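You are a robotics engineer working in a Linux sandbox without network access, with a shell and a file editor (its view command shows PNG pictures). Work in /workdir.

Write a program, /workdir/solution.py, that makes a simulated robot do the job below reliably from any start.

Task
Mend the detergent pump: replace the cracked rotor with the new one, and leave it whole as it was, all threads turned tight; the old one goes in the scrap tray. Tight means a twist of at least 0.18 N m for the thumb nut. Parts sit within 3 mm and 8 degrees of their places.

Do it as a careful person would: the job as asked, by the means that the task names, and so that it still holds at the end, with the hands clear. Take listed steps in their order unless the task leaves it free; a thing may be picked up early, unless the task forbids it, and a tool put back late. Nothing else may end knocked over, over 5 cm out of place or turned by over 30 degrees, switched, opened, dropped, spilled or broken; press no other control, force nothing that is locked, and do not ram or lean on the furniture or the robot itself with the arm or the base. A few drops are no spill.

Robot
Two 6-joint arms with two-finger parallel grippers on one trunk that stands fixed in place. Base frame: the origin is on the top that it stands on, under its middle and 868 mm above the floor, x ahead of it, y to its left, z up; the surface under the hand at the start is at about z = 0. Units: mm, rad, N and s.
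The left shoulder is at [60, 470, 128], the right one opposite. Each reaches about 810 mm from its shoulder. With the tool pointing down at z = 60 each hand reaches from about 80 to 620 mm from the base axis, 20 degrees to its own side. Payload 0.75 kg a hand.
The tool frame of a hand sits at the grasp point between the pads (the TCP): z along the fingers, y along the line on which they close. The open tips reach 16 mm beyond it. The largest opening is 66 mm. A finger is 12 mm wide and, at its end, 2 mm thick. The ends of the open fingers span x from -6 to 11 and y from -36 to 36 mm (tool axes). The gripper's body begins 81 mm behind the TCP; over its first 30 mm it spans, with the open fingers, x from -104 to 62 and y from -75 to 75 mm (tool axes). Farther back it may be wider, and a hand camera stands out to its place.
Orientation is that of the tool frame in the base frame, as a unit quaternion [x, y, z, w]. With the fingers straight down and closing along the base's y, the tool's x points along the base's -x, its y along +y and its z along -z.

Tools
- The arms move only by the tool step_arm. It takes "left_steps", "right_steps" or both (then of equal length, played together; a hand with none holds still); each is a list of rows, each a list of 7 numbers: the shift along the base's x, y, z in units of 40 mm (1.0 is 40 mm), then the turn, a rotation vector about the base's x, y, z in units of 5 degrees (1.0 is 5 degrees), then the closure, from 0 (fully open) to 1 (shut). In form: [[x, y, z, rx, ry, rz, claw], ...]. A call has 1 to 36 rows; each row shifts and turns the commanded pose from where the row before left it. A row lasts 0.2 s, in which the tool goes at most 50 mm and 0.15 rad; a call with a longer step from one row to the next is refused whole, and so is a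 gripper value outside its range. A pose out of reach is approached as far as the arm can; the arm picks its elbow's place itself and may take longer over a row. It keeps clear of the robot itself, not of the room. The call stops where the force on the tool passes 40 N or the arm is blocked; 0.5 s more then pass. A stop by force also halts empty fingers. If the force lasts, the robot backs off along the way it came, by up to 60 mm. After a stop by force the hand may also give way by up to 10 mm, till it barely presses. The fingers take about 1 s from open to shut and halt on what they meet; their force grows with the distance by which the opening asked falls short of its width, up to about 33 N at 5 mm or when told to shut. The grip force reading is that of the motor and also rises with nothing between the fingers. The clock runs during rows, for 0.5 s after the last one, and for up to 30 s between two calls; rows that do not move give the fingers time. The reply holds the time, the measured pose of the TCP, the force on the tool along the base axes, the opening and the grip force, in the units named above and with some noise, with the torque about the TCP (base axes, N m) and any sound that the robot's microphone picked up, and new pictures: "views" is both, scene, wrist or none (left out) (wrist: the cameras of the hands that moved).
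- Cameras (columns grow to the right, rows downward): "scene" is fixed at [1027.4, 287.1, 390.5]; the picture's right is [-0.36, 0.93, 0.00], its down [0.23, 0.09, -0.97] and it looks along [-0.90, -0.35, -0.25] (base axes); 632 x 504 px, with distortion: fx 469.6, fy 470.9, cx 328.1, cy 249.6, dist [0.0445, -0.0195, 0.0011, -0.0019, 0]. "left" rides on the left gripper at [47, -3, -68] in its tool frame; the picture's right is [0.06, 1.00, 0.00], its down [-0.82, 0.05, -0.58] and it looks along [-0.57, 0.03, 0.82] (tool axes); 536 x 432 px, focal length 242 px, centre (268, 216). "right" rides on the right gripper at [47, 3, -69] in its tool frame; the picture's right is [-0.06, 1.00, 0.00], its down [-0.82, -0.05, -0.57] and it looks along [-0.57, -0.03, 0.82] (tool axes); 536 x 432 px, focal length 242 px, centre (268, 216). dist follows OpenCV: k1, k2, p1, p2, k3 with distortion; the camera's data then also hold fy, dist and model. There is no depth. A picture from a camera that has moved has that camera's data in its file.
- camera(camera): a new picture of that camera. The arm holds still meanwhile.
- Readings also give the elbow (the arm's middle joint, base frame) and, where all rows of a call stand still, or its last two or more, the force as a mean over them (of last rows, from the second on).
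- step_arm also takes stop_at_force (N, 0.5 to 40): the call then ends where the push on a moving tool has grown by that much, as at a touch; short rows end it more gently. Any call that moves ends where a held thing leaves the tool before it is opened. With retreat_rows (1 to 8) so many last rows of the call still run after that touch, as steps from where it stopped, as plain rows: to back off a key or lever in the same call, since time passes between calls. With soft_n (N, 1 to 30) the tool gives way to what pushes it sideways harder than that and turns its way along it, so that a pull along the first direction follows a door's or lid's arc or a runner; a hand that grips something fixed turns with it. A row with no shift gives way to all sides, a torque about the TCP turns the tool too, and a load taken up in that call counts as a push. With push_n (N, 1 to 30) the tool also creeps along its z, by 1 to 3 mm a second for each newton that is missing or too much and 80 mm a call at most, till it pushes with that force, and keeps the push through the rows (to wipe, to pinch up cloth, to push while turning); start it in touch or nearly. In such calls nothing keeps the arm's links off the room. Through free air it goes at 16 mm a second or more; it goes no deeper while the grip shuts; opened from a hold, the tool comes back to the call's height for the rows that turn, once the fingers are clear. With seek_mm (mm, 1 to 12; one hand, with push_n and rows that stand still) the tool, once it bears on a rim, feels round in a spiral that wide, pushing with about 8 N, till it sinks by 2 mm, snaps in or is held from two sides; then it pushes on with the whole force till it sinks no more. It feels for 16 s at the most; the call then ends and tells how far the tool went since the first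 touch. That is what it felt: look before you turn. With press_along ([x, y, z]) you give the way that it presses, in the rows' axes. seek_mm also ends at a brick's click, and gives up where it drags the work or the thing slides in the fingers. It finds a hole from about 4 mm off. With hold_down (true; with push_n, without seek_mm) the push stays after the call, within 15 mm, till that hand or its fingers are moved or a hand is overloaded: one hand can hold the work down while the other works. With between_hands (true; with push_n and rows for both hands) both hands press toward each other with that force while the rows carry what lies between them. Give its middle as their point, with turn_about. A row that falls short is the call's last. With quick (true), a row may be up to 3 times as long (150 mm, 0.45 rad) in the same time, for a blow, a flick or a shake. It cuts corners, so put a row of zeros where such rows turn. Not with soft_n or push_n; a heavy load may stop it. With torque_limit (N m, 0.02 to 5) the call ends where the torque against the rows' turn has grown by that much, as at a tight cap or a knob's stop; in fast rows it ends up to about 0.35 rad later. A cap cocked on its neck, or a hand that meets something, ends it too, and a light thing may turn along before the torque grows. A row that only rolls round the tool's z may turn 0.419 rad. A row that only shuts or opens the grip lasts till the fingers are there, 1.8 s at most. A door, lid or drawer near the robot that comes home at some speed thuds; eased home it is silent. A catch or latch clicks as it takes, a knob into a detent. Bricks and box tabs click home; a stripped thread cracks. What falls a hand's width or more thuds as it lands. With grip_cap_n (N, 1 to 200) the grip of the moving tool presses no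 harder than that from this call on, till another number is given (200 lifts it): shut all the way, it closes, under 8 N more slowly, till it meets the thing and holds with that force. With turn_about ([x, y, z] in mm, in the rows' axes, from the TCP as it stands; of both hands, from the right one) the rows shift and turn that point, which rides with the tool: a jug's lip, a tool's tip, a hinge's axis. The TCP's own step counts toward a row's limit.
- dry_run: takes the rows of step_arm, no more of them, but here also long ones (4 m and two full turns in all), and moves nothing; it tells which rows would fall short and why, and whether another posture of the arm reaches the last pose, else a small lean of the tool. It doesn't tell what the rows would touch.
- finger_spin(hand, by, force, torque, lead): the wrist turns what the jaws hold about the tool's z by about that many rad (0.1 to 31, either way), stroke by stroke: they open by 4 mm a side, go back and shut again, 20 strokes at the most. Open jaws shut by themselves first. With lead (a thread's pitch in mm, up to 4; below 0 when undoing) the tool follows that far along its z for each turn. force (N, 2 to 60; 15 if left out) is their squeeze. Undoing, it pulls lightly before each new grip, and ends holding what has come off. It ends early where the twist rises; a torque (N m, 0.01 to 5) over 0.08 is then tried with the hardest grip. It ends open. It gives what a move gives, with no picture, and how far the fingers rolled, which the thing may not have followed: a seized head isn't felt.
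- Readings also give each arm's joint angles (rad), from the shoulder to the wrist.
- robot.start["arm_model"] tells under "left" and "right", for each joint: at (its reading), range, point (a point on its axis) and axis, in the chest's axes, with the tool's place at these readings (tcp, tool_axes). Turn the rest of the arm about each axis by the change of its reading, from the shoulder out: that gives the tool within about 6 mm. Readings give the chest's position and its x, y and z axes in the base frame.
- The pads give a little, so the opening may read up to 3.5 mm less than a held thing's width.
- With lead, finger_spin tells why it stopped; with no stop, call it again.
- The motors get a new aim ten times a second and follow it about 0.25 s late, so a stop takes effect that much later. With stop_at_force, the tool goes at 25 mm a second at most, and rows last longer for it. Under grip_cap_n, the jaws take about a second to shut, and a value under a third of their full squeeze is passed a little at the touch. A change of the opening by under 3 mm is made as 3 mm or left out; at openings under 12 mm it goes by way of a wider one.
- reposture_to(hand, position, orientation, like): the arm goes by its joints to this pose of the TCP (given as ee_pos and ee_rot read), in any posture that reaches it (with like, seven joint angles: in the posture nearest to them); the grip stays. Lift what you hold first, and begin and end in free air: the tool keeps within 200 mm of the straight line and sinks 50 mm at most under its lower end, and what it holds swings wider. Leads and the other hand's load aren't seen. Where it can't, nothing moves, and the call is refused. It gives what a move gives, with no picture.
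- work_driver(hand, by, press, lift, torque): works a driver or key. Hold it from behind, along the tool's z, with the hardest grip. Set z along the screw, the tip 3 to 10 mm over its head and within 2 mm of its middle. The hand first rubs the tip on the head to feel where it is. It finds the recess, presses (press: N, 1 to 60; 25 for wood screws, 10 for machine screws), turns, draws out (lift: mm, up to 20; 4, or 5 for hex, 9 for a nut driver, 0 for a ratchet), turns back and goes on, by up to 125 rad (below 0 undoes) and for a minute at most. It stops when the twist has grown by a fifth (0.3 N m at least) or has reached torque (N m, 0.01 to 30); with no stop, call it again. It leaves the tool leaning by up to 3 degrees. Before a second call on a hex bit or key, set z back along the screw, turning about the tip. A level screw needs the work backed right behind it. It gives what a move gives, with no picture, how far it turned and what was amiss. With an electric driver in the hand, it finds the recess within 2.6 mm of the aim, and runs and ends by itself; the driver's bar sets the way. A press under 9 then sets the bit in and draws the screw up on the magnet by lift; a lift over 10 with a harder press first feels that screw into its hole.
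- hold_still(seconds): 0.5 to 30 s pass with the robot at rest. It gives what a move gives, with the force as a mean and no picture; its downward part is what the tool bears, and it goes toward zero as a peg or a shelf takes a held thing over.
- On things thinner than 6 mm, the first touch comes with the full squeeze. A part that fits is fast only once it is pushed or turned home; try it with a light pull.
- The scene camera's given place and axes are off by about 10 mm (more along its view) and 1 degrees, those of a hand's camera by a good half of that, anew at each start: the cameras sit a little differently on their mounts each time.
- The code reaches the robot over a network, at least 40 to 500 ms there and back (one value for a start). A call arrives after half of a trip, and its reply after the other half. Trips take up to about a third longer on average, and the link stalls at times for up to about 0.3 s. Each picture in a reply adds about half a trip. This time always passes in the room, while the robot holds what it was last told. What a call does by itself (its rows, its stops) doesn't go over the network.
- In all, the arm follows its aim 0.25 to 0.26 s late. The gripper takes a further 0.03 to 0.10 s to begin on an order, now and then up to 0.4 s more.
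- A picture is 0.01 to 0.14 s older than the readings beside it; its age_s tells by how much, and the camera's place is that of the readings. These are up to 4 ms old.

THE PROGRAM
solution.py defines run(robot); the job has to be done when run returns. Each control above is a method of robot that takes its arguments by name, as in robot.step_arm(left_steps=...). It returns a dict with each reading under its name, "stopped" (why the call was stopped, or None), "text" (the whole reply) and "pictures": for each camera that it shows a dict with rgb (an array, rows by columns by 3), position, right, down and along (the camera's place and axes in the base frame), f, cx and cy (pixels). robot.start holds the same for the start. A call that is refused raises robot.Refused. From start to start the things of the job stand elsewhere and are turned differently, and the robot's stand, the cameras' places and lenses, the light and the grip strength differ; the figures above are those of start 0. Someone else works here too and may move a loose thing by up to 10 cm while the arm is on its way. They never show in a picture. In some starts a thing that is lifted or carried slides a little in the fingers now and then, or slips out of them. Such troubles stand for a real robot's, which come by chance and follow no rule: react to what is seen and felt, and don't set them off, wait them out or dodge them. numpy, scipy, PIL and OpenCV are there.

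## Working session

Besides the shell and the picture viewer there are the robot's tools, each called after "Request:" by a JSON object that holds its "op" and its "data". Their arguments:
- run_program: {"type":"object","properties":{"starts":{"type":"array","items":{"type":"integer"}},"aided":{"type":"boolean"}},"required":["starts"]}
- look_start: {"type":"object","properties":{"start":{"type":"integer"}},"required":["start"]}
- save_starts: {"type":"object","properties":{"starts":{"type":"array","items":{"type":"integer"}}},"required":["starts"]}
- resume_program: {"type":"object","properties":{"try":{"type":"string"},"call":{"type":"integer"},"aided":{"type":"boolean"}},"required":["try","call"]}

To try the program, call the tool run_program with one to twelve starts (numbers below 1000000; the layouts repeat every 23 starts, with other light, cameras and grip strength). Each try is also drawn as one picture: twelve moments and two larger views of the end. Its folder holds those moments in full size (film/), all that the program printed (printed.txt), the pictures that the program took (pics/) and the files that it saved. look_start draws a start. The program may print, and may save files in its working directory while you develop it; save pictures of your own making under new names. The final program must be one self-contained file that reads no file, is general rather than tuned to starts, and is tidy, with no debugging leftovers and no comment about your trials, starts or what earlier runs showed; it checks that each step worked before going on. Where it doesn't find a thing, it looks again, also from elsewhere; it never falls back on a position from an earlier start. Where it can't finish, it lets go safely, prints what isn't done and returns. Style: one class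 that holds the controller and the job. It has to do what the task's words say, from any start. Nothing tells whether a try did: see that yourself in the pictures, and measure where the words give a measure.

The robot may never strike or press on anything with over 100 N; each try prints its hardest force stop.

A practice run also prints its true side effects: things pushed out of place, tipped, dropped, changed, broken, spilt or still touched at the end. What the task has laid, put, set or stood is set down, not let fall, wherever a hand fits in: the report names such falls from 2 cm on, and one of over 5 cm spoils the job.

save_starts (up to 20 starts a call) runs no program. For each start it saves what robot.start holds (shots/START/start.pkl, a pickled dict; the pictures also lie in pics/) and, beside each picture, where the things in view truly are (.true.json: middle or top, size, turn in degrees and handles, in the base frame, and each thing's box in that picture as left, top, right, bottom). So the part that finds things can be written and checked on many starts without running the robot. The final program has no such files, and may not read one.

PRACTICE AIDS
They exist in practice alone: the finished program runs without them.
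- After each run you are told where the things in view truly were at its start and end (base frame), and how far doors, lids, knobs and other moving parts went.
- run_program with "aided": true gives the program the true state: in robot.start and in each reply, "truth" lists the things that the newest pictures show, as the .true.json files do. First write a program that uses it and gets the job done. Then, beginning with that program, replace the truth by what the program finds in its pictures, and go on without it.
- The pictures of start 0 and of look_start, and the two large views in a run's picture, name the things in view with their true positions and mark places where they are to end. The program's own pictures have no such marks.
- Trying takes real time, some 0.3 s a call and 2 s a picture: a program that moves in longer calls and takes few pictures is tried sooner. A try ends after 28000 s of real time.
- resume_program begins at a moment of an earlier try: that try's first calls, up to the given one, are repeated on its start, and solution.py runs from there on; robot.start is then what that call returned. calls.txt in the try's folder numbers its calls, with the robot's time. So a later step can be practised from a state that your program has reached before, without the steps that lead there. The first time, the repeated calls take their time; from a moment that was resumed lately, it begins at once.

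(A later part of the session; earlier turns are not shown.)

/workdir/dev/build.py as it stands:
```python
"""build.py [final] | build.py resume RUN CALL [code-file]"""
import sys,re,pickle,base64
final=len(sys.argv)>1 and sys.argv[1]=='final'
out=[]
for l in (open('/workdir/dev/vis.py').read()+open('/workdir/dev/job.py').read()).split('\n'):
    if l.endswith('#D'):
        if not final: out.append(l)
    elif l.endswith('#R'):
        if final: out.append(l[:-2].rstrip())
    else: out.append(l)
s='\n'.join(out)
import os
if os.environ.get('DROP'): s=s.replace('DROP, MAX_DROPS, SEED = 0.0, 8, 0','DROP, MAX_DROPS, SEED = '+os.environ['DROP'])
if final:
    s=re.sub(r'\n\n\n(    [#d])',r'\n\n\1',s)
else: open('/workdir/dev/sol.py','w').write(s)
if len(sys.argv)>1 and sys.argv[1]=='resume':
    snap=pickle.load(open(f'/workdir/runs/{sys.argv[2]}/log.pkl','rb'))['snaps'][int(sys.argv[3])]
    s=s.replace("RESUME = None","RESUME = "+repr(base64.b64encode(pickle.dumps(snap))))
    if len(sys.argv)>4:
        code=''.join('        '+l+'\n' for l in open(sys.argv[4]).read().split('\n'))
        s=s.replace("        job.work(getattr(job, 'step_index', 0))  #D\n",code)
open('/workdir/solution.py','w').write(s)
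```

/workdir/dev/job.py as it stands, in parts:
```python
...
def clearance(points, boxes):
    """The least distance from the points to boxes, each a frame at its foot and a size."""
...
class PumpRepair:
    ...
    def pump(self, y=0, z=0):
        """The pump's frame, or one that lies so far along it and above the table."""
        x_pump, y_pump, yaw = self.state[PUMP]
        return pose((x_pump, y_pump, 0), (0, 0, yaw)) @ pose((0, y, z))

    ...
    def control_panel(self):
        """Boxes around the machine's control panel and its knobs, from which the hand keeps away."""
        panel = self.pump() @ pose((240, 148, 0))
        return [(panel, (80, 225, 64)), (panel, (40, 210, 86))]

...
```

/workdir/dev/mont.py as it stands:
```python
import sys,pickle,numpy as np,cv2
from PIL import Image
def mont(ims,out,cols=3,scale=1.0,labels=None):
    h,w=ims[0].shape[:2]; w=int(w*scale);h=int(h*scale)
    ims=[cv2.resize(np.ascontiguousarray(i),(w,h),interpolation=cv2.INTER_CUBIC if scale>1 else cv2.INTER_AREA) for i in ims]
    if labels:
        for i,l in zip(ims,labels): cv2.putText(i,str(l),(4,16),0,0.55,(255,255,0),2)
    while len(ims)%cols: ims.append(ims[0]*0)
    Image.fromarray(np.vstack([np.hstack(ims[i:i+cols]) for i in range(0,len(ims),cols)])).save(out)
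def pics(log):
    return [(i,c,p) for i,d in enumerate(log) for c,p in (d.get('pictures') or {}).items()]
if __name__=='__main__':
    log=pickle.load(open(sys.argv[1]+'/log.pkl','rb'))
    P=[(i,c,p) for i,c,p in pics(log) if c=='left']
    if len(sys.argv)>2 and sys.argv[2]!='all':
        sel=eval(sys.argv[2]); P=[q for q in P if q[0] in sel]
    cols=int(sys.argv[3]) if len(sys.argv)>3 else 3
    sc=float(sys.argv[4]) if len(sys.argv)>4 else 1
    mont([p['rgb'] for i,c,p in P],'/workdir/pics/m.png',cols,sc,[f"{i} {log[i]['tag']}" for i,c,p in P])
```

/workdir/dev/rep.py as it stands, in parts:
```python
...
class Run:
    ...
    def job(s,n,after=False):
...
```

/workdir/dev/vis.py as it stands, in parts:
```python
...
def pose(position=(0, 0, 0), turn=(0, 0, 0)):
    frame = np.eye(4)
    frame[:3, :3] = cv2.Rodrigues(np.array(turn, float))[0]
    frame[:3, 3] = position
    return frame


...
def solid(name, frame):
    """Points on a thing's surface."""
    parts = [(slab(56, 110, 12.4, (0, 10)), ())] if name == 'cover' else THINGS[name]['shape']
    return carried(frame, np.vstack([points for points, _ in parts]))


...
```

```bash
cd /workdir; sed -n 420,800p dev/job.py
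```

```text
        self.state[LOCAL] *= kept
        self.doubt[LOCAL] *= kept
        self.doubt[:, LOCAL] *= kept
        self.doubt[LOCAL, LOCAL] += (1 - kept ** 2) * spread(*LOCAL_SIGMA)
        self.last_look = self.read_pose()
        view['pump seen'] = self.pump_known and self.track_pump(view, reaches)
        view['camera'] = self.hand() @ self.mount()
        self.log[-1].update(state_after=self.state.copy(), hold_after=self.hold)  #D
        return view

    def calibrate_camera(self, view, fingers):
        """Finds from the fingers' outlines how the camera sits on its mount."""
        def frames_of(state):
            return [inverse(nudged(self.given_mount, state[MOUNT]))]

        fits = []
        for shift in [(0, 0, 0)] + list(product((-6, 6), (-6, 6), (-8, 8))):
            start = self.state.copy()
            start[MOUNT][:3] = shift
            fits.append(fit_shape([view], fingers, frames_of, self.state, self.doubt, (30, 20, 12, 6, 3, 2), start))
        state, doubt, _, share = max(fits, key=lambda fit: fit[3])
        self.note('camera', state[MOUNT][:3], np.degrees(state[MOUNT][3:]), share)  #D
        if share > 0.8:
            self.state, self.doubt, self.camera_known = state, doubt, True

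    def fit_pump(self, view, state, reaches):
        read = self.read_pose()

        def frames_of(state):
            camera = nudged(read, hand_error(state)) @ nudged(self.given_mount, state[MOUNT])
            return [inverse(camera) @ pose((*state[PUMP][:2], 0), (0, 0, state[PUMP][2]))]

        shape = pump_shape(self.rotor, self.has_cover, self.nuts_on)
        return fit_shape([view], shape, frames_of, state, self.doubt, reaches)

    def track_pump(self, view, reaches):
        """Corrects the estimate of the hand's pose by the pump's outlines; tells whether they were seen."""
        state, doubt, good, share = self.fit_pump(view, self.state, reaches)
        self.note('    pump', good, share, 'err', hand_error(state)[:3], np.degrees(hand_error(state)[3:6]), 'hand', self.show(nudged(self.read_pose(), hand_error(state))))  #D
        if good < 35 or share < 0.5:
            return False
        self.state, self.doubt = state, doubt
        return True

    def spot_pump(self, view):
        """Looks for the pump anywhere in a picture, starting from the rotor's knob that stands out of its cover."""
        fits = []
        for pixels in blobs(view, 'orange'):
            knob, breadth, length = patch_of(view, pixels, 77)
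            if breadth > 7 and length < 28 and apart(knob, self.shoulder) < 620:
                for yaw in np.arange(-6, 6) * np.pi / 12:
                    state = self.state.copy()
                    state[PUMP] = *knob[:2, 3], yaw
                    fits.append(self.fit_pump(view, state, (14, 10, 8, 6, 4, 3, 2)))
        self.note('spot', [(f[2], round(float(f[3]), 2)) for f in fits])  #D
        fits = [fit for fit in fits if fit[2] > 80 and fit[3] > 0.6]
        if fits:
            self.state, self.doubt, _, _ = max(fits, key=lambda fit: fit[2])
        return bool(fits)

    def pump_outlines(self, view):
        shape = pump_shape(self.rotor, self.has_cover, self.nuts_on)
        return silhouettes(view, shape, inverse(view['camera']) @ self.pump())

    def outlines(self, view, names):
        return [polygon for name in names
                for polygon in silhouettes(view, THINGS[name]['shape'], inverse(view['camera']) @ self.loose[name])]

    def measure(self, views, name, guess, doubt, reaches=(14, 9, 5, 3, 2)):
        """Fits a thing's place near a guess; returns it with the count and the share of good outline samples.

        The doubt about the guess is given for its position and its turn; each further view may be a little off.
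        """
        def frames_of(numbers):
            shifts = [np.zeros(3), *numbers[6:].reshape(-1, 3)]
            return [to_camera @ pose(shift) @ nudged(guess, numbers) for to_camera, shift in zip(to_cameras, shifts)]

        def in_front(view):
            points = carried(inverse(self.pump()), [middle(name, guess)[:3, 3], view['camera'][:3, 3]])
            return (np.r_[points.min(0) - (45, 60, 50), (-45, -60) - points.max(0)[:2]] > 0).any()

        to_cameras = [inverse(view['camera']) for view in views]
        views = [view if in_front(view) else {**view, 'hidden': view['hidden'] + self.pump_outlines(view)}
                 for view in views]
        sigmas = [*doubt, *[1.3] * 3 * (len(views) - 1)]
        numbers, _, good, share = fit_shape(views, THINGS[name]['shape'], frames_of, np.zeros(len(sigmas)),
                                            spread(*sigmas), reaches)
        return nudged(guess, numbers), good, share

    def remeasure(self, view, name):
        """Tells whether a loose thing is still about where it was, and notes its place."""
        free_tilt = 0.002 if tilt(self.loose[name]) < 0.02 else 0.04
        place, good, share = self.measure([view], name, self.loose[name], (8, 8, 1, free_tilt, free_tilt, 0.15))
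        self.note('    remeasure', name, self.show(place), good, share)  #D
        if good < 18 or share < 0.55:
            return False
        self.loose[name] = place
        return True

    def patches(self, view, name):
        """Frames at the patches of a picture that have a thing's colour and about its size."""
        thing = THINGS[name]
        least, breadth, length = sorted(thing['size'])
        known = self.outlines(view, [other for other in self.loose if other != name and THINGS[other] is thing])
        if thing is NUT:
            for nut, height in self.nuts_on.items():
                known += silhouettes(view, NUT_SHAPE, inverse(view['camera']) @ self.nut_seat(nut, height))
        found = []
        for pixels in blobs(view, thing['colour'], known):
            patch, across, along = patch_of(view, pixels, thing['size'][2] / 2)
            sized = 0.4 * least < across < 1.6 * breadth + 20 and 0.35 * length < along < 1.6 * length + 20
            on_panel = clearance(patch_of(view, pixels, 62)[0][None, :3, 3], self.control_panel()) < 0
            if sized and not on_panel and 90 < apart(patch, self.shoulder) < 760:
                found.append(patch)
        return found

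    def ways_to_lie(self, view, name, patch):
        """Rough poses in which a thing, on the table or on the pump, would show as this patch."""
        eye = view['camera'][:3, 3]
        for turn, yaw, level in product(THINGS[name]['tilts'], np.arange(8) * np.pi / 4, (0, 50, 68)):
            frame = pose(turn=(0, 0, heading(patch) + yaw)) @ pose(turn=(*turn, 0))
            centre = middle(name, frame)[:3, 3]
            height = level + centre[2] - solid(name, frame)[:, 2].min()
            place = eye + (patch[:3, 3] - eye) * (eye[2] - height) / (eye[2] - patch[2, 3])
            if not level or (np.abs(carried(inverse(self.pump()), place)[:2]) < (60, 75)).all():
                yield pose(place - centre) @ frame

    def likely_places(self, view, name, guess):
        """The poses of a thing near a guess that fit one picture, the best first."""
        free_tilt = 0.3 if len(THINGS[name]['tilts']) > 1 else 0.002
        fits = [self.measure([view], name, start, (12, 12, 25 * free_tilt + 1, free_tilt, free_tilt, 0.4))
                for patch in self.patches(view, name) if apart(patch, guess) < 70
                for start in self.ways_to_lie(view, name, patch)]
        places = []
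        for place, good, share in sorted(fits, key=lambda fit: -fit[1] * fit[2] ** 2):
            differs = all(np.linalg.norm(place[:3, 2:] * (20, 1) - other[:3, 2:] * (20, 1)) > 7 for other in places)
            if good > 12 and share > 0.45 and differs:
                places.append(place)
        return places[:12]

    def best_place(self, views, name, places):
        """Of these poses of a thing, the one on which all pictures agree best; None if they agree on none."""
        free_tilt = 0.2 if len(THINGS[name]['tilts']) > 1 else 0.002
        fits = [self.measure(views, name, place, (8, 8, 50 * free_tilt + 1, free_tilt, free_tilt, 0.2),
                             (16, 10, 6, 4, 3, 2)) for place in places]
        fits.sort(key=lambda fit: -fit[1] * fit[2] ** 2)
        for place, good, share in fits[:4]: self.note('    candidate', name, middle(name, place)[:3, 3], 'low', solid(name, place)[:, 2].min(), 'tilt', np.degrees(tilt(place)), 'yaw', np.degrees(heading(place)), good, share)  #D
        for place, good, share in fits:
            lowest = solid(name, place)[:, 2].min()
            if good > 35 and share > 0.55 and -6 < lowest < 86:
                if tilt(place) * THINGS[name]['size'][1] < 6:
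                    place = middle(name, place) @ pose((0, 0, -THINGS[name]['size'][2] / 2), (0, 0, heading(place)))
                return raised(place, max(0, -solid(name, place)[:, 2].min()))
        return None

    def holds(self):
        return abs(self.reading['left_width'] - span(self.held, self.hold)) < 4.5

    def check_width(self):
        if self.held and not self.holds():
            raise RuntimeError(f'the {self.held} has left the fingers')

    def measure_hold(self, view):
        """Measures how the held thing sits in the fingers."""
        shape = THINGS[self.held]['shape']
        to_camera = inverse(self.mount())
        free_yaw = 0.05 if 'rotor' in self.held else 0.005
        fits = [fit_shape([view], shape, lambda change: [to_camera @ nudged(self.hold, change)], np.zeros(6),
                          spread(shift, 0.3, shift, 0.006, lean, free_yaw), reaches)
                for shift, lean, reaches in ((0.6, 0.01, (4, 3, 2)), (4, 0.12, (20, 12, 7, 4, 3, 2)))]
        change, _, _, share = fits[0] if fits[0][2] > 0.8 * fits[1][2] else fits[1]
        self.note('    hold', self.held, self.hold[:3, 3], [(f[2], round(float(f[3]), 2), f[0][:3].round(1).tolist(), np.degrees(f[0][3:]).round(1).tolist()) for f in fits])  #D
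        if share > 0.55:
            self.hold = nudged(self.hold, change)
        view['hold seen'] = share > 0.55
        view['hidden'] = view['hidden'] + silhouettes(view, shape, to_camera @ self.hold)

    def is_bare(self, view, points):
        """Whether the picture shows nothing but the table and known things at these points."""
        pixels = project(view, carried(inverse(view['camera']), points))
        border = pixels[hull(pixels)].astype(np.int32)
        region = cv2.fillConvexPoly(np.zeros(view['size'][::-1], np.uint8), border, 1)
        region = without(region, view['hidden'] + self.pump_outlines(view) + self.outlines(view, self.loose), 8)
        self.note('    bare', 100 * colour_mask(view, 'table')[region > 0].mean(), region.sum() / cv2.contourArea(border))  #D
        return region.sum() > 0.5 * cv2.contourArea(border) and colour_mask(view, 'table')[region > 0].mean() > 0.99

    # ------------------------------------------------------------ knowing where things are

    def find_pump(self, targets):
        for target in targets:
            self.forget()
            self.travel(target, tolerance=20)
            view = self.look()
            if self.camera_known and self.spot_pump(view):
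                self.pump_known = True
                return
        raise RuntimeError('the pump was not found')

    def survey(self):
        """Finds the pump, and settles the camera's and the hand's errors on it."""
        self.find_pump(self.lookouts())
        self.find_pump([self.viewpoint(self.pump(), height) for height in (185, 220)])
        seen = 0
        for turn, *position in SURVEY_VIEWS:
            above = pose(self.pump()[:3, 3], (0, 0, self.bearing(self.pump()) + turn))
            self.travel(self.within_reach(above @ hand_at(position, 0)))
            seen += self.look((16, 10, 6, 3, 2))['pump seen']
        self.note('surveyed', seen, self.state[PUMP][:2], np.degrees(self.state[PUMP][2]), 'mount', self.state[MOUNT][:3], np.degrees(self.state[MOUNT][3:]), 'const', self.state[CONSTANT][:3], np.degrees(self.state[CONSTANT][3:]))  #D
        if seen < len(SURVEY_VIEWS) - 1:
            raise RuntimeError('the pump was not seen well enough')
        self.doubt = spread(*LOCAL_SIGMA, *[1e-5] * 15)

    def control_panel(self):
        """Boxes around the machine's control panel and its knobs, from which the hand keeps away."""
        panel = self.pump() @ pose((240, 148, 0))
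        return [(panel, (80, 225, 64)), (panel, (40, 210, 86))]

    def obstacles(self, but=None):
        """Boxes around the pump's parts, the arm's foot, the trunk, the panel and the things that lie about."""
        sizes = [(90, 120, 50), (24, 164, 8), (56, 56, 64), (14, 98, 64), (86, 36, 60)]
        sizes += [(14, 14, 78)] * bool(self.rotor) + [(56, 110, NUT_SEAT)] * self.has_cover
        boxes = [(self.pump(), size) for size in sizes] + self.control_panel()
        boxes += [(self.pump(stud), (26, 26, NUT_SEAT + 16 + self.nuts_on[nut]) if nut in self.nuts_on else (7, 7, 83))
                  for nut, stud in STUDS.items()]
        boxes += [(self.shoulder, (190, 190, 20)), (self.shoulder, (110, 110, 200)),
                  (pose(), (96, 96, 50)), (pose(), (70, 70, 100)), (pose(), (50, 64, 600))]
        return boxes + [box for name, place in self.loose.items() if name != but for box in boxes_of(name, place)]

    def viewpoint(self, place, height):
        """A pose of the hand from which the camera looks down on a place."""
        target = self.outward(hand_at((*place[:2, 3], height), self.bearing(place)), 15 - 0.25 * (height - 135))
        shortfall = max(0, 125 - apart(target, pose()))
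        return self.within_reach(pose((*target[:2, 3] / apart(target, pose()) * shortfall, 0)) @ target)

    def side_views(self, place):
        """Poses of the hand from which the camera sees a place at a slant, one from either side."""
        targets, boxes = [], self.obstacles()
        for side in (-1, 1):
            for turn in (1.1, 0.6, 1.7, 0.2):
                facing = pose((*place[:2, 3], 0), (0, 0, self.bearing(place) + side * turn))
                target = facing @ hand_at((-90, 0, CRUISE + 25 + place[2, 3] / 2), 0)
                if self.room_for(target, FULL_OPENING, boxes) > 15:
                    targets.append(target)
                    break
        return targets

    def lookouts(self):
        return [self.shoulder @ pose(turn=(0, 0, np.radians(angle))) @ hand_at((radius, 0, 270), 0)
                for radius, angle in LOOKOUTS]

    def inspect(self, name, guess):
        """Looks at a place from three sides for a thing that may lie there in any way; returns its pose or None."""
        self.travel(self.viewpoint(guess, 150), tolerance=20)
        views = [self.look()]
        places = self.likely_places(views[0], name, guess)
        self.note('  inspect', name, guess[:3, 3], len(places), self.truly(name))  #D
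        if not places:
            return None
        for target in self.side_views(middle(name, places[0])):
            self.travel(target, tolerance=20)
            views.append(self.look())
        return self.best_place(views, name, places)

    def search(self, name):
        """Finds a thing: from above its last place, then from all round."""
        last, checked = self.loose.get(name, self.pump()), []
        if not self.held:
            self.set_fingers(FULL_OPENING)
        for target in [self.viewpoint(last, 260)] + self.lookouts():
            self.travel(target, tolerance=20)
            for patch in sorted(self.patches(self.look(), name), key=lambda patch: apart(patch, last)):
                if sum(apart(patch, other) < 25 for other in checked) > 1:
                    continue
                checked.append(patch)
                place = self.inspect(name, patch)
                if place is not None:
                    self.note('found', name, middle(name, place)[:3, 3], 'tilt', np.degrees(tilt(place)), 'yaw', np.degrees(heading(place)), 'rel', self.show(place)[:3], self.truly(name))  #D
                    self.loose[name] = place if place[:3, 1] @ last[:3, 1] > 0 else place @ pose(turn=(0, 0, np.pi))
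                    return
        raise RuntimeError(f'the {name} was not found')

    def locate(self, name):
        """Looks afresh for a loose thing; returns its place."""
        if name in self.loose:
            self.travel(self.viewpoint(self.loose[name], 150))
            if self.remeasure(self.look(), name):
                return self.loose[name]
        self.search(name)
        return self.loose[name]

    def lose(self, name, place):
        """Notes that a thing is no longer where it should be, but somewhere near this place."""
        self.nuts_on.pop(name, None)
        self.has_cover &= name != 'cover'
        self.rotor = None if name == self.rotor else self.rotor
        self.lost, self.loose[name] = name, place

    def find_lost(self):
        name = self.lost
        self.search(name)
        self.lost = None
        if name in STUDS and apart(self.loose[name], self.nut_seat(name)) < 3 and tilt(self.loose[name]) < 0.02:
            self.nuts_on[name] = self.loose.pop(name)[2, 3] - NUT_SEAT

    def free_spot(self, name):
        """A place near the pump where a thing can be set down and picked up again, seen to be empty."""
        boxes, refused = self.obstacles(but=self.held), []
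        spots = [self.pump() @ pose((x, y, 0), (0, 0, yaw)) for x in range(-180, 151, 15) for y in range(-240, 211, 15)
                 for yaw in ((0, np.pi / 2) if name == 'cover' else (0,))]
        for spot in sorted(spots, key=lambda spot: apart(spot, self.pump())):
            if not 190 < apart(spot, self.shoulder) < 480 or apart(spot, pose()) < TRUNK_ROOM + 5:
                continue
            if clearance(carried(spot, footprint(name)), boxes + refused) < 32:
                continue
            if max(self.room_for(spot @ inverse(hold), opening_for(name, hold), boxes)
                   for hold in (hold_on(name, turn) for turn in (0, np.pi))) < 14:
                continue
            self.travel(self.viewpoint(spot, 220), tolerance=20)
            if self.is_bare(self.look(), carried(spot, footprint(name, 34))):
                self.note('spot for', name, self.show(spot))  #D
                return spot
            refused.append((spot, (1, 1, 1)))
            if len(refused) > 10:
                break
        raise RuntimeError(f'there is no room for the {name}')

    # ------------------------------------------------------------ handling

    def room_for(self, target, opening, boxes):
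        """The clearance of the open hand at a target and on its way there; none if the arm can't get there."""
        if not self.reaches(target, ROLL_RANGE):
            return -np.inf
        fingers = carried(raised(target, 4), finger_points(opening))
        body = carried(target, np.vstack([BODY_POINTS, BODY_POINTS - (0, 0, 45)]))
        return min(clearance(np.vstack([fingers, body]), boxes), body[:, 2].min())

    def best_hold(self, name, place):
        """The hold on a thing that needs least turning over, leaves the hand most room and faces the pump."""
        boxes, best = self.obstacles(but=name), (-np.inf, -np.inf, None)
        for against, hold in ways_to_hold(name, place):
            if best[0] > 25 - against:
                break
            target = place @ inverse(hold)
            room = self.room_for(target, opening_for(name, hold), boxes)
            toward = np.tanh((place[:3, 3] - self.pump()[:3, 3]) @ target[:3, 0] / 100)
            merit = 3 * min(room, 6) + 0.4 * min(room, 15) + 20 * min(room - 2, 0) + toward - against
            best = max(best, (merit, room, hold), key=lambda option: option[0])
        self.note('pick', name, self.show(place), 'merit', best[0], 'room', best[1], *(() if best[2] is None else ('hold up', best[2][:3, 2], 'hand lean', lean_of((place @ inverse(best[2]))[2, :3]))))  #D
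        if best[1] < -3:
            raise RuntimeError(f'the hand has no room at the {name}')
        return best[2]

    def grip(self, name, place, hold, force=200, tolerance=1.2):
        """Comes down over a thing whose place is known, and closes the fingers on it."""
        self.move(place @ inverse(hold), tolerance, pace=8)
        self.set_fingers(0, force)
        if abs(self.reading['left_width'] - span(name, hold)) > 3.5:
            raise RuntimeError(f'the fingers missed the {name}')
        self.held, self.hold = name, inverse(self.hand()) @ place
        self.hold[1, 3] = hold[1, 3]
        self.arm_drop()  #D

    def release(self):
        name, self.held = self.held, None
        self.set_fingers(opening_for(name, self.hold))

    def pick_up(self, name):
        """Takes a loose thing, looking again on the way down; tells whether it hangs straight and firm."""
        hold = self.best_hold(name, self.locate(name))
        self.set_fingers(opening_for(name, hold))
        clear = 24 - np.median(solid(name, hold)[:, 2]) + THINGS[name]['size'][2] / 2
        for go, back in ((self.travel, 45), (self.move, clear)):
            go(self.within_reach(self.loose[name] @ inverse(hold) @ pose((0, 0, -back))), tolerance=2.5)
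            if not self.remeasure(self.look(), name):
                self.lose(name, self.loose[name])
                raise RuntimeError(f'the {name} has been moved')
        self.grip(name, self.loose[name], hold)
        del self.loose[name]
        self.rise(20)
        seen = self.look()['hold seen']
        return seen and self.hold[2, 2] < -np.cos(0.2) and self.hold[2, 3] < hold_on(name)[2, 3] + 4
```

```bash
cd /workdir; sed -n 800,1189p dev/job.py
```

```text
        return seen and self.hold[2, 2] < -np.cos(0.2) and self.hold[2, 3] < hold_on(name)[2, 3] + 4

    def take(self, name):
        """Picks a thing up so that it hangs straight under the hand; if need be, stands it upright first."""
        for _ in range(6):
            place = self.loose[name]
            spot = None if self.is_aside(name) else self.free_spot(name)
            if self.pick_up(name):
                return
            self.note('regrasp', name, self.hold[:3, 2], self.hold[:3, 3])  #D
            below = pose((*middle(name, self.hand() @ self.hold)[:2, 3], 0), (0, 0, heading(place)))
            if spot is None:
                spot = below if self.hold[2, 2] < -np.cos(0.2) and apart(below, place) < 15 else self.free_spot(name)
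            self.set_down(spot)
        raise RuntimeError(f'the {name} could not be taken straight')

    def is_aside(self, name):
        """Whether a thing stands upright on the table."""
        place = self.loose[name]
        return tilt(place) < 0.05 and place[2, 3] < 8 and not self.in_tray(place, 0)

    def in_tray(self, place, margin):
        return bool((np.abs((inverse(self.loose['tray']) @ place)[:2, 3]) < (50 - margin, 40 - margin)).all())

    def put_aside(self, name):
        """Sees to it that a part that has come off the pump stands on the table."""
        if not self.is_aside(name):
            spot = self.free_spot(name)
            self.pick_up(name)
            self.set_down(spot)

    def suited(self, places):
        """Of places for the held thing, each with a weight for what speaks against it, the one that suits best."""
        def merit(option):
            against, place = option
            target = place @ inverse(self.hold)
            room = min(self.room_for(target, opening_for(self.held, self.hold), boxes), 15)
            if room < 4:
                return room - 100
            return room - against - abs(self.joints_for(target)[5] - self.joints[5])

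        boxes = self.obstacles()
        return max(places, key=merit)[1]

    def resting_place(self, spot):
        """The held thing's frame when it is down on a spot, as upright as the hand's lean allows."""
        name, places = self.held, []
        lean = np.clip(lean_of(self.hold[:3, 2]), LEANS[0], LEANS[-1]) if abs(self.hold[1, 2]) < 0.7 else 0
        turns = (0, np.pi) if name == 'cover' and abs(lean) < 0.2 else np.arange(12) * np.pi / 6
        for share in (1, 0.6, 0) if abs(lean) > 0.2 else (1,):
            hand = pose(turn=(0, np.pi + share * lean, 0))
            hand = pose(turn=(0, 0, -heading(hand @ self.hold))) @ hand
            lowest = np.vstack([solid(name, hand @ self.hold), carried(hand, FINGERTIPS)])[:, 2].min()
            lying = pose((*-middle(name, hand @ self.hold)[:2, 3], -lowest)) @ hand @ self.hold
            places += [(40 * (1 - share), spot @ pose(turn=(0, 0, turn)) @ lying) for turn in turns]
        return self.suited(places)

    def set_down(self, spot, in_tray=False):
        name, place = self.held, self.resting_place(spot)
        self.note('set down', name, self.show(place), 'tilt', np.degrees(tilt(place)), 'hand lean', lean_of((place @ inverse(self.hold))[2, :3]))  #D
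        self.travel(raised(place @ inverse(self.hold), 35))
        view = self.look()
        if in_tray and not (self.remeasure(view, 'tray') and self.in_tray(place, 28)):
            return self.set_down(self.locate('tray') @ pose((0, 0, TRAY_FLOOR)))
        self.move(raised(place @ inverse(self.hold), 9), tolerance=2.5, pace=10)
        sure = self.look()['hold seen'] and tilt(place) < 0.2 and self.hold[2, 2] < -np.cos(0.2)
        if self.touch(raised(place @ inverse(self.hold), -1), depth=0.5) > (6 if sure else 10):
            raise RuntimeError(f'something lies under the {name}')
        self.touch(self.hand())
        self.loose[name] = pose((*place[:2, 3], spot[2, 3]), (0, 0, heading(place)))
        self.lost = None if sure else name
        self.release()
        self.rise(40)
        if self.lost:
            self.find_lost()

    def line_up(self, place, height):
        """Brings the held thing exactly over a place on the pump."""
        self.travel(raised(place @ inverse(self.hold), height + 22))
        self.look()
        for _ in range(4):
            self.move(raised(place @ inverse(self.hold), height), tolerance=0.8, pace=8, tries=4)
            self.look()
            miss = gap(self.hand() @ self.hold, raised(place, height))
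            self.note('  lined up', miss[:3], np.degrees(miss[3:]))  #D
            if np.linalg.norm(miss * (1, 1, 0.2, 20, 20, 20)) < 1:
                break

    def insert(self, place, height, slack):
        """Lowers the held thing from a height onto its seat, feeling for the fit where it catches."""
        target = place @ inverse(self.hold)
        left = height
        while left > slack:
            step = max(left - 5, -0.5)
            now = step + self.touch(raised(target, step), depth=1)
            for depth, size in ((5, 1.5), (7, 3)):
                if now > max(left - 3, slack):
                    now += self.wiggle(raised(target, now), depth, size)
            if now > left - 1 and now > slack:
                raise RuntimeError(f'the {self.held} does not go home')
            left = now
        self.touch(raised(target, left), depth=4)
        self.touch(self.hand())

    # ------------------------------------------------------------ the thumb nuts

    def nut_seat(self, nut, height=0):
        return self.pump(STUDS[nut], NUT_SEAT + height)

    def over_nut(self, nut, height, roll):
        """The hand's pose for a nut that stands at a height over its seat, with the last joint at roll."""
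        return self.rolled(self.nut_seat(nut, height) @ inverse(hold_on(nut)), roll)

    def approach_nut(self, nut, roll):
        self.set_fingers(opening_for(nut, hold_on(nut)))
        self.travel(self.over_nut(nut, 28, roll), tolerance=3)
        self.look()

    def measure_nut(self, nut):
        """Looks how far the nut on a stud stands above its seat."""
        guess = self.nut_seat(nut, self.nuts_on[nut])
        place, good, share = self.measure([self.look()], nut, guess, (0.4, 0.4, 3, 0.003, 0.003, 1e-3), (8, 5, 3, 2))
        self.note('    measure', nut, self.show(place), good, share)  #D
        if good < 20 or share < 0.55:
            self.lose(nut, guess)
            raise RuntimeError(f'the {nut} is not on its stud')
        self.nuts_on[nut] = place[2, 3] - NUT_SEAT

    def grip_nut(self, nut, roll, force=200):
        self.move(self.over_nut(nut, self.nuts_on[nut], roll), tolerance=3.5)
        self.measure_nut(nut)
        hold = hold_on(nut)
        self.grip(nut, self.over_nut(nut, self.nuts_on[nut], roll) @ hold, hold, force, tolerance=1.6)
        self.note('  nut', nut, 'height', self.nuts_on[nut], self.hold[:3, 3])  #D

    def turn_nut(self, angle, depth=0.0, pace=0.41, **options):
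        """Turns the held nut along its thread, pressing it by depth; tells whether it went all the way."""
        before = self.joints[5]
        if depth:
            self.drive(self.rest + self.pressing(depth))
        axis = self.forward(self.command)[0] @ self.hold
        off_axis, aslant = np.linalg.norm(self.hold[:2, 3]), np.linalg.norm(self.hold[:2, 2])
        count = int(abs(angle) / min(pace, 1.7 / (off_axis + 0.1), 0.045 / (aslant + 0.01))) + 1
        through = self.follow([axis @ pose((0, 0, PITCH * part / (2 * np.pi)), (0, 0, part)) @ inverse(self.hold)
                               for part in np.linspace(0, angle, count + 1)[1:]], **options)
        if through:
            self.rest = self.command - self.pressing(depth)
        self.nuts_on[self.held] += PITCH * (self.joints[5] - before) / (2 * np.pi)
        self.note('  turned', self.joints[5] - before, 'of', angle, 'T', self.reading['left_ft_torque'], 'F', self.reading['left_contact_force'], 'w', self.reading['left_width'], self.show(self.hand()))  #D
        return through

    def nut_is_free(self):
        """Tries the held nut with a light pull."""
        rest, height = self.rest, self.hand()[2, 3]
        self.drive(rest + self.pressing(-11), pace=5)
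        self.drive(self.command)
        self.note('  pull: rise', self.hand()[2, 3] - height, 'F', self.reading['left_contact_force'])  #D
        if self.hand()[2, 3] > height + 2.5 or self.reading['left_contact_force'][2] > -4:
            self.rest = self.command
            del self.nuts_on[self.held]
            self.arm_drop()  #D
            return True
        self.drive(rest, pace=5)
        return False

    def remove_nut(self, nut):
        if nut not in self.nuts_on:
            return self.put_aside(nut)
        spot = self.free_spot(nut)
        self.approach_nut(nut, -ROLL_RANGE)
        for _ in range(14):
            self.grip_nut(nut, -ROLL_RANGE)
            self.turn_nut(2 * ROLL_RANGE)
            if self.nuts_on[nut] > 4.5 and self.nut_is_free():
                return self.set_down(spot)
            self.release()
        raise RuntimeError(f'the {nut} does not come off')

    def start_nut(self, nut):
        """Sets a nut on its stud and turns it till its thread has taken."""
        self.take(nut)
        self.hold = self.hold @ pose(turn=(0, 0, -heading(inverse(hold_on(nut)) @ self.hold)))
        for _ in range(3):
            place = self.over_nut(nut, 6.5, ROLL_RANGE) @ hold_on(nut)
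            self.line_up(place, 6)
            self.insert(place, 6, slack=1.1)
            self.nuts_on[nut] = (self.hand() @ self.hold)[2, 3] - NUT_SEAT
            self.turn_nut(-2 * ROLL_RANGE, depth=5, torque_limit=0.2)
            if not self.nut_is_free():
                return self.release()
        raise RuntimeError(f'the {nut} does not take the thread')

    def tighten(self, nut):
        """Turns a nut on in small steps with the hardest grip; tells whether it bore the twist of a tight one."""
        friction = max(0.06, np.median(self.idle_twists or [0]))
        self.grip_nut(nut, 0)
        twist = 0
        for _ in range(14):
            self.turn_nut(-0.05)
            twist = max(twist, self.reading['left_ft_torque'][2] - friction)
            if twist > WELL_TIGHT:
                break
        self.release()
        self.note('tightened', nut, twist, 'friction', friction)  #D
        return twist > TIGHT

    def fit_nut(self, nut):
        if nut in self.nuts_on:
            self.approach_nut(nut, ROLL_RANGE)
        else:
            self.start_nut(nut)
        tight = False
        for _ in range(12):
            self.grip_nut(nut, ROLL_RANGE, 25)
            near_seat = self.nuts_on[nut] < 2.8
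            free = self.turn_nut(-2 * ROLL_RANGE, 3, 0.2 if near_seat else 0.41, torque_limit=0.16)
            if free and not near_seat:
                self.idle_twists.append(self.reading['left_ft_torque'][2])
            self.release()
            tight = not free and self.tighten(nut)
            if tight:
                break
        self.measure_nut(nut)
        self.note('final nut height', self.nuts_on[nut])  #D
        if self.nuts_on[nut] > 2.8:
            self.remove_nut(nut)
            raise RuntimeError(f'the {nut} did not go down to the cover')
        if not tight:
            raise RuntimeError(f'the {nut} does not get tight')
        self.rise(30)

    # ------------------------------------------------------------ the cover and the rotors

    def lift_off(self, name, place):
        """Takes a part straight up off the pump."""
        hold = min((hold_on(name, turn) for turn in (0, np.pi)),
                   key=lambda hold: abs(self.joints_for(place @ inverse(hold))[5]))
        self.set_fingers(opening_for(name, hold))
        self.travel(raised(place @ inverse(hold), 50))
        self.look()
        self.move(raised(place @ inverse(hold), 22), tolerance=1.5)
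        self.look()
        self.grip(name, place, hold)
        self.has_cover &= name != 'cover'
        self.rotor = None if name == self.rotor else self.rotor
        for step in (6, 13, 24):
            self.touch(raised(place @ inverse(hold), step), pace=5)

    def remove_cover(self):
        if not self.has_cover:
            return self.put_aside('cover')
        spot = self.free_spot('cover')
        self.lift_off('cover', self.pump(z=COVER_SEAT))
        self.set_down(spot)

    def is_scrapped(self):
        """Looks whether the cracked rotor lies in the tray."""
        self.travel(self.viewpoint(self.locate('tray'), 150))
        return any(self.in_tray(patch, 4) for patch in self.patches(self.look(), 'old rotor'))

    def scrap_rotor(self):
        if self.rotor == 'old rotor':
            self.locate('tray')
            self.lift_off('old rotor', self.pump(z=ROTOR_SEAT))
        elif self.is_scrapped():
            return
        else:
            self.take('old rotor')
        self.set_down(self.loose['tray'] @ pose((0, 0, TRAY_FLOOR)), in_tray=True)
        if not self.is_scrapped():
            raise RuntimeError('the cracked rotor is not in the tray')

    def fit_part(self, name, seat, height, reversed_against):
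        """Takes a part, lowers it from a height onto its seat on the pump, lets go and checks how it sits."""
        self.take(name)
        place = self.suited([(0, seat), (reversed_against, seat @ pose(turn=(0, 0, np.pi)))])
        self.line_up(place, height)
        self.insert(place, height, slack=2.5)
        self.rotor, self.has_cover = 'new rotor', name == 'cover'
        try:
            self.release()
            self.rise(25)
            found, good, share = self.measure([self.look()], name, place, (1, 1, 3, 0.02, 0.02, 0.1), (10, 6, 3, 2))
            miss = gap(found, place)
            self.note('seated', name, self.show(found), good, share)  #D
            if good < 20 or share < 0.4 or np.linalg.norm(miss[:3]) > 2.8 or np.linalg.norm(miss[3:]) > 0.12:
                raise RuntimeError(f'the {name} does not sit in its place')
        except RuntimeError:
            self.lose(name, place)
            raise

    def fit_rotor(self):
        self.fit_part('new rotor', self.pump(z=ROTOR_SEAT), 16, reversed_against=0)

    def fit_cover(self):
        self.fit_part('cover', self.pump(z=COVER_SEAT), 22, reversed_against=20)

    # ------------------------------------------------------------ the job

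    def clear_hand(self):
        """Lifts the hand clear, and sets down what it still holds."""
        if self.held in self.nuts_on:
            self.release()
        elif self.held and not self.holds():
            self.lose(self.held, self.hand() @ self.hold)
            self.release()
        elif not self.held and self.claw == 1:
            self.set_fingers(min(self.reading['left_width'] + 14, FULL_OPENING))
        self.rise(self.cruise_level(self.hand()) + 10 - self.hand()[2, 3])
        if self.held:
            self.set_down(self.free_spot(self.held))

    def give_up(self):
        """Empties the hand, if need be by lowering what it holds onto whatever is below, and lifts it clear."""
        try:
            self.clear_hand()
        except (RuntimeError, self.robot.Refused):
            with suppress(RuntimeError, self.robot.Refused):
                for _ in range(30 if self.held else 0):
                    if self.touch(raised(self.hand(), -8)) > 5:
                        break
            with suppress(RuntimeError, self.robot.Refused):
                if self.held:
                    self.release()
                self.rise(40)

    def attempt(self, step, *arguments):
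        """Runs a step till it works; returns None then, else why it failed the last time."""
        reason = None
        for _ in range(TRIES):
            try:
                if reason:
                    self.clear_hand()
                if self.lost:
                    self.find_lost()
                self.snap()  #D
                self.note('STEP', step.__name__, *arguments)  #D
                step(*arguments)
                return None
            except (RuntimeError, self.robot.Refused) as error:
                reason = str(error)
                self.note('FAILED', step.__name__, reason)  #D
                if reason != 'dropped': print(f"{len(self.log)} {step.__name__}: {reason.replace('the arm was stopped: stopped in row ', '').replace('(left hand)', '')[:40]}")  #D
        return reason

    def withdraw(self):
        self.travel(self.viewpoint(self.pump(), 220))
        self.look()  #D

    def work(self, first=0):  #D
    def work(self):  #R
        steps = [('find the pump', self.survey),
                 ('find the tray', self.locate, 'tray'),
                 ('find the new rotor', self.locate, 'new rotor'),
                 ('take off the first nut', self.remove_nut, 'first nut'),
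                 ('take off the second nut', self.remove_nut, 'second nut'),
                 ('take off the cover', self.remove_cover),
                 ('put the cracked rotor in the tray', self.scrap_rotor),
                 ('fit the new rotor', self.fit_rotor),
                 ('fit the cover', self.fit_cover),
                 ('tighten the first nut', self.fit_nut, 'first nut'),
                 ('tighten the second nut', self.fit_nut, 'second nut'),
                 ('check that the cracked rotor is still in the tray', self.scrap_rotor),
                 ('lift the hand clear', self.withdraw)]
        for index, (_, *step) in enumerate(steps):
            if index < first: continue  #D
            self.step_index = index  #D
            reason = self.attempt(*step)
            if reason:
                self.give_up()
                print(f"Not done: step {index}: {reason}"); return  #D
                print(f"Not done: {'; '.join(words for words, *_ in steps[index:])} ({reason}).")
                return


DROP, MAX_DROPS, SEED = 0.0, 8, 0  #D
def run(robot):
    import pickle, base64  #D
    RESUME = None  #D
    if RESUME:  #D
        job = PumpRepair.__new__(PumpRepair)  #D
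        job.__dict__.update(pickle.loads(base64.b64decode(RESUME)), robot=robot, reading=robot.start, log=[], snaps={})  #D
    else:  #D
        job = PumpRepair(robot)  #D
    try:  #D
        job.work(getattr(job, 'step_index', 0))  #D
    except Exception:  #D
        import traceback; job.note(traceback.format_exc()); print(traceback.format_exc().strip().split('\n')[-1])  #D
    pickle.dump(dict(log=job.log, snaps=job.snaps, start={k: v for k, v in robot.start.items() if k != 'pictures'}, mount=job.given_mount, gains=job.gains), open('log.pkl', 'wb'))  #D
    PumpRepair(robot).work()  #R
```

```bash
cd /workdir; cat dev/rep.py dev/dbg.py dev/v9.py dev/last.sh; nproc; free -g
```

```text
from dbg import *
import importlib, json, glob, os
import sol as M; from sol import *
from PIL import Image
class Run:
        s.path=path if path.startswith('/') else '/workdir/runs/'+path
        s.d=pickle.load(open(s.path+'/log.pkl','rb')); s.log=s.d['log']
        s.start=dict(s.d['start']); s.start['pictures']={'left':s.pic(0)} if 'arm_model' in s.start else {}
        s.off=s.d.get('offset',0)
    def pic(s,n):
        if n: n=sorted(int(os.path.basename(f).split('_')[0]) for f in glob.glob(s.path+'/pics/*_left.json'))[s.shots().index(n)-len(s.shots())]
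        j=json.load(open(f'{s.path}/pics/{n:03d}_left.json'))
        p={k:(np.array(v) if isinstance(v,list) else v) for k,v in j.items()}
        p['rgb']=np.array(Image.open(f'{s.path}/pics/{n:03d}_left.png').convert('RGB')); return p
    def fresh(s):
        if 'snaps' not in s.d: return PumpRepair(s)
        import copy
        j=PumpRepair.__new__(PumpRepair); j.__dict__.update(copy.deepcopy(s.d['snaps'][min(s.d['snaps'])]),robot=s,log=[],snaps={}); return j
    def shots(s): return [i+1 for i,e in enumerate(s.log) if e['options'].get('views')]
    def looks(s): return [i+1 for i,e in enumerate(s.log) if 'state' in e]
    def job(s,n,after=False):
        e=s.log[n-1]; j=s.fresh(); j.note=lambda *a:None
        j.reading=dict(e); j.reading['pictures']={'left':s.pic(n)}
        j.state=e['state_after' if after and 'state_after' in e else 'state'].copy(); j.doubt=e['doubt'].copy(); j.gains=s.d['gains']
        j.rotor,j.has_cover,j.nuts_on=e['flags']; j.rotor='old rotor' if j.rotor is True else j.rotor; j.held,j.hold,j.loose=e['held'],e['hold'],e['loose']
        j.camera_known=j.pump_known=True; j.joints=j.solve(j.read_pose())
        v=make_view(j.reading['pictures']['left'],j.gains)
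        v['hidden']=silhouettes(v,finger_shape(j.reading['left_width']),inverse(j.mount()))
        if j.held: v['hidden']+=silhouettes(v,THINGS[j.held]['shape'],inverse(j.mount())@j.hold)
        v['camera']=j.hand()@j.mount()
        return j,v
    def truth(s,n=None):
        t=s.d['start'].get('truth') if n is None else s.log[n-1].get('truth')
        return t
import sys; sys.path.insert(0,'/workdir/dev')
import pickle, numpy as np, cv2
from mont import mont
np.set_printoptions(suppress=True,linewidth=180,precision=2)
def draw(M,rgb,view,items=None,sc=2,crop=None):
    im=cv2.resize(rgb,None,fx=sc,fy=sc,interpolation=cv2.INTER_CUBIC)
    P=lambda p:tuple(int(round((a+.5)*sc-.5)) for a in p)
    for shape,frame,hidden,*_ in (items if items is not None else view['debug'][-1:]):
        for poly in M.silhouettes(view,[s for s in shape if s[1]],frame):
            for p in poly[::3]: pass
        (s,e,n),vis=M.match_shape({**view,'hidden':list(hidden)},shape,frame,2)
        for pts,ch in shape:
            if ch:
                for p in M.outline(view,pts,frame)[1]: cv2.circle(im,P(p),0 if sc<3 else 1,(255,0,0),-1)
        u=M.project(view,M.carried(frame,s)); r=np.abs(((u-e)*n).sum(1))
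        for p,rr in zip(u,r): cv2.circle(im,P(p),1,(0,255,0) if rr<.7 else (255,255,0),-1)
    if crop:
        c=M.project(view,frame[None,:3,3])[0]*sc
        im=cv2.getRectSubPix(im,(crop*sc,crop*sc),(float(round(c[0])),float(round(c[1]))))
    return im
from rep import *
import time
def test(run,name,ns,near):
    R=Run(run); JV=[R.job(n,True) for n in ns]; j=JV[0][0]
    j.loose={k:v for k,v in j.loose.items()}
    j.note=lambda *w:print(*[np.round(x,2) if isinstance(x,(np.ndarray,float)) else x for x in w])
    t=time.time(); P=j.patches(JV[0][1],name); print(run,name,'patches',[p[:2,3].round() for p in P])
    pl=j.likely_places(JV[0][1],name,pose((*near,0))); t1=time.time()
    b=j.best_place([v for _,v in JV],name,pl); print(len(pl),'times',round(t1-t,1),round(time.time()-t1,1))
    print('truth',[(t['centre'],t['yaw'],t['tilt']) for t in R.log[ns[0]-1]['truth'] if t['name'] in ('pump cover' if name=='cover' else 'thumb nut',)], 'pump',j.state[PUMP])
    if b is not None:
        t=time.time(); j.loose[name]=b; h=j.best_hold(name,b); print('hold time',round(time.time()-t,2))
        return [draw(M,jj.reading['pictures']['left']['rgb'],v,[(THINGS[name]['shape'],inverse(v['camera'])@b,v['hidden'])],sc=2,crop=200) for jj,v in JV]
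    return []
ims=test('014_start9','cover',(217,215,219),(270,264))
ims+=test('014_start22','cover',(306,304),(100,199))
ims+=test('014_start19','second nut',(410,406),(498,243))
mont(ims,'/workdir/dev/m.png',4)
cd /workdir; R=$(ls -d runs/* | tail -1); echo $R; grep -v allow $R/printed.txt
2
               total        used        free      shared  buff/cache   available
Mem:               3           0           3           0           0           3
Swap:              0           0           0
```

```bash
cd /workdir; python3 - <<'E'
import re
s=open('dev/job.py').read()
s=s.replace('''    def control_panel(self):
        """Boxes around the machine's control panel and its knobs, from which the hand keeps away."""
        panel = self.pump() @ pose((240, 148, 0))
        return [(panel, (80, 225, 64)), (panel, (40, 210, 86))]
''','''    def control_panel(self):
        """Boxes around the machine's control panel and its knobs; a thing that lies against it shows where it ends."""
        panel = self.pump() @ pose((240, 148, 0))
        gaps = [clearance(solid(name, place), [(panel, (80, 225, 64))]) for name, place in self.loose.items()]
        overlap = -2 * np.clip(min(gaps, default=0), -12, 0)
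        return [(panel, (80 - overlap, 225 - overlap, 64)), (panel, (40, 210 - overlap, 86))]
''')
open('dev/job.py','w').write(s)
E
python3 dev/build.py; cd dev; python3 v9.py 2>&1 | grep -v candidate | tail -20
```

```text
hold time 0.04
014_start22 cover patches [array([100., 204.])]
5 times 0.6 0.1
truth [([100.0, 199.0, 5.0], -99.0, 180)] pump [221.64 224.41  -0.01]
pick cover [-120.29  -20.32    0.     -0.      0.     -9.19] merit 24.37 room 15.64 hold up [ 0.  0. -1.] hand lean 0.0
hold time 0.01
014_start19 second nut patches [array([496., 246.]), array([593., 403.]), array([592., 280.])]
12 times 0.6 0.4
truth [([498.0, 243.0, 13.0], -138.0, 90), ([270.0, 178.0, 87.0], 127.0, 0)] pump [269.87 222.19  -0.  ]
pick second nut [221.07  28.3   15.49 -41.73 -39.26 161.54] merit -199.47 room -5.79 hold up [-0.88  0.   -0.47] hand lean 0.5
Traceback (most recent call last):
  File "/workdir/dev/v9.py", line 17, in <module>
    ims+=test('014_start19','second nut',(410,406),(498,243))
         ~~~~^^^^^^^^^^^^^^^^^^^^^^^^^^^^^^^^^^^^^^^^^^^^^^^^
  File "/workdir/dev/v9.py", line 12, in test
    t=time.time(); j.loose[name]=b; h=j.best_hold(name,b); print('hold time',round(time.time()-t,2))
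                                      ~~~~~~~~~~~^^^^^^^^
  File "/workdir/dev/sol.py", line 1133, in best_hold
    raise RuntimeError(f'the hand has no room at the {name}')
RuntimeError: the hand has no room at the second nut
```

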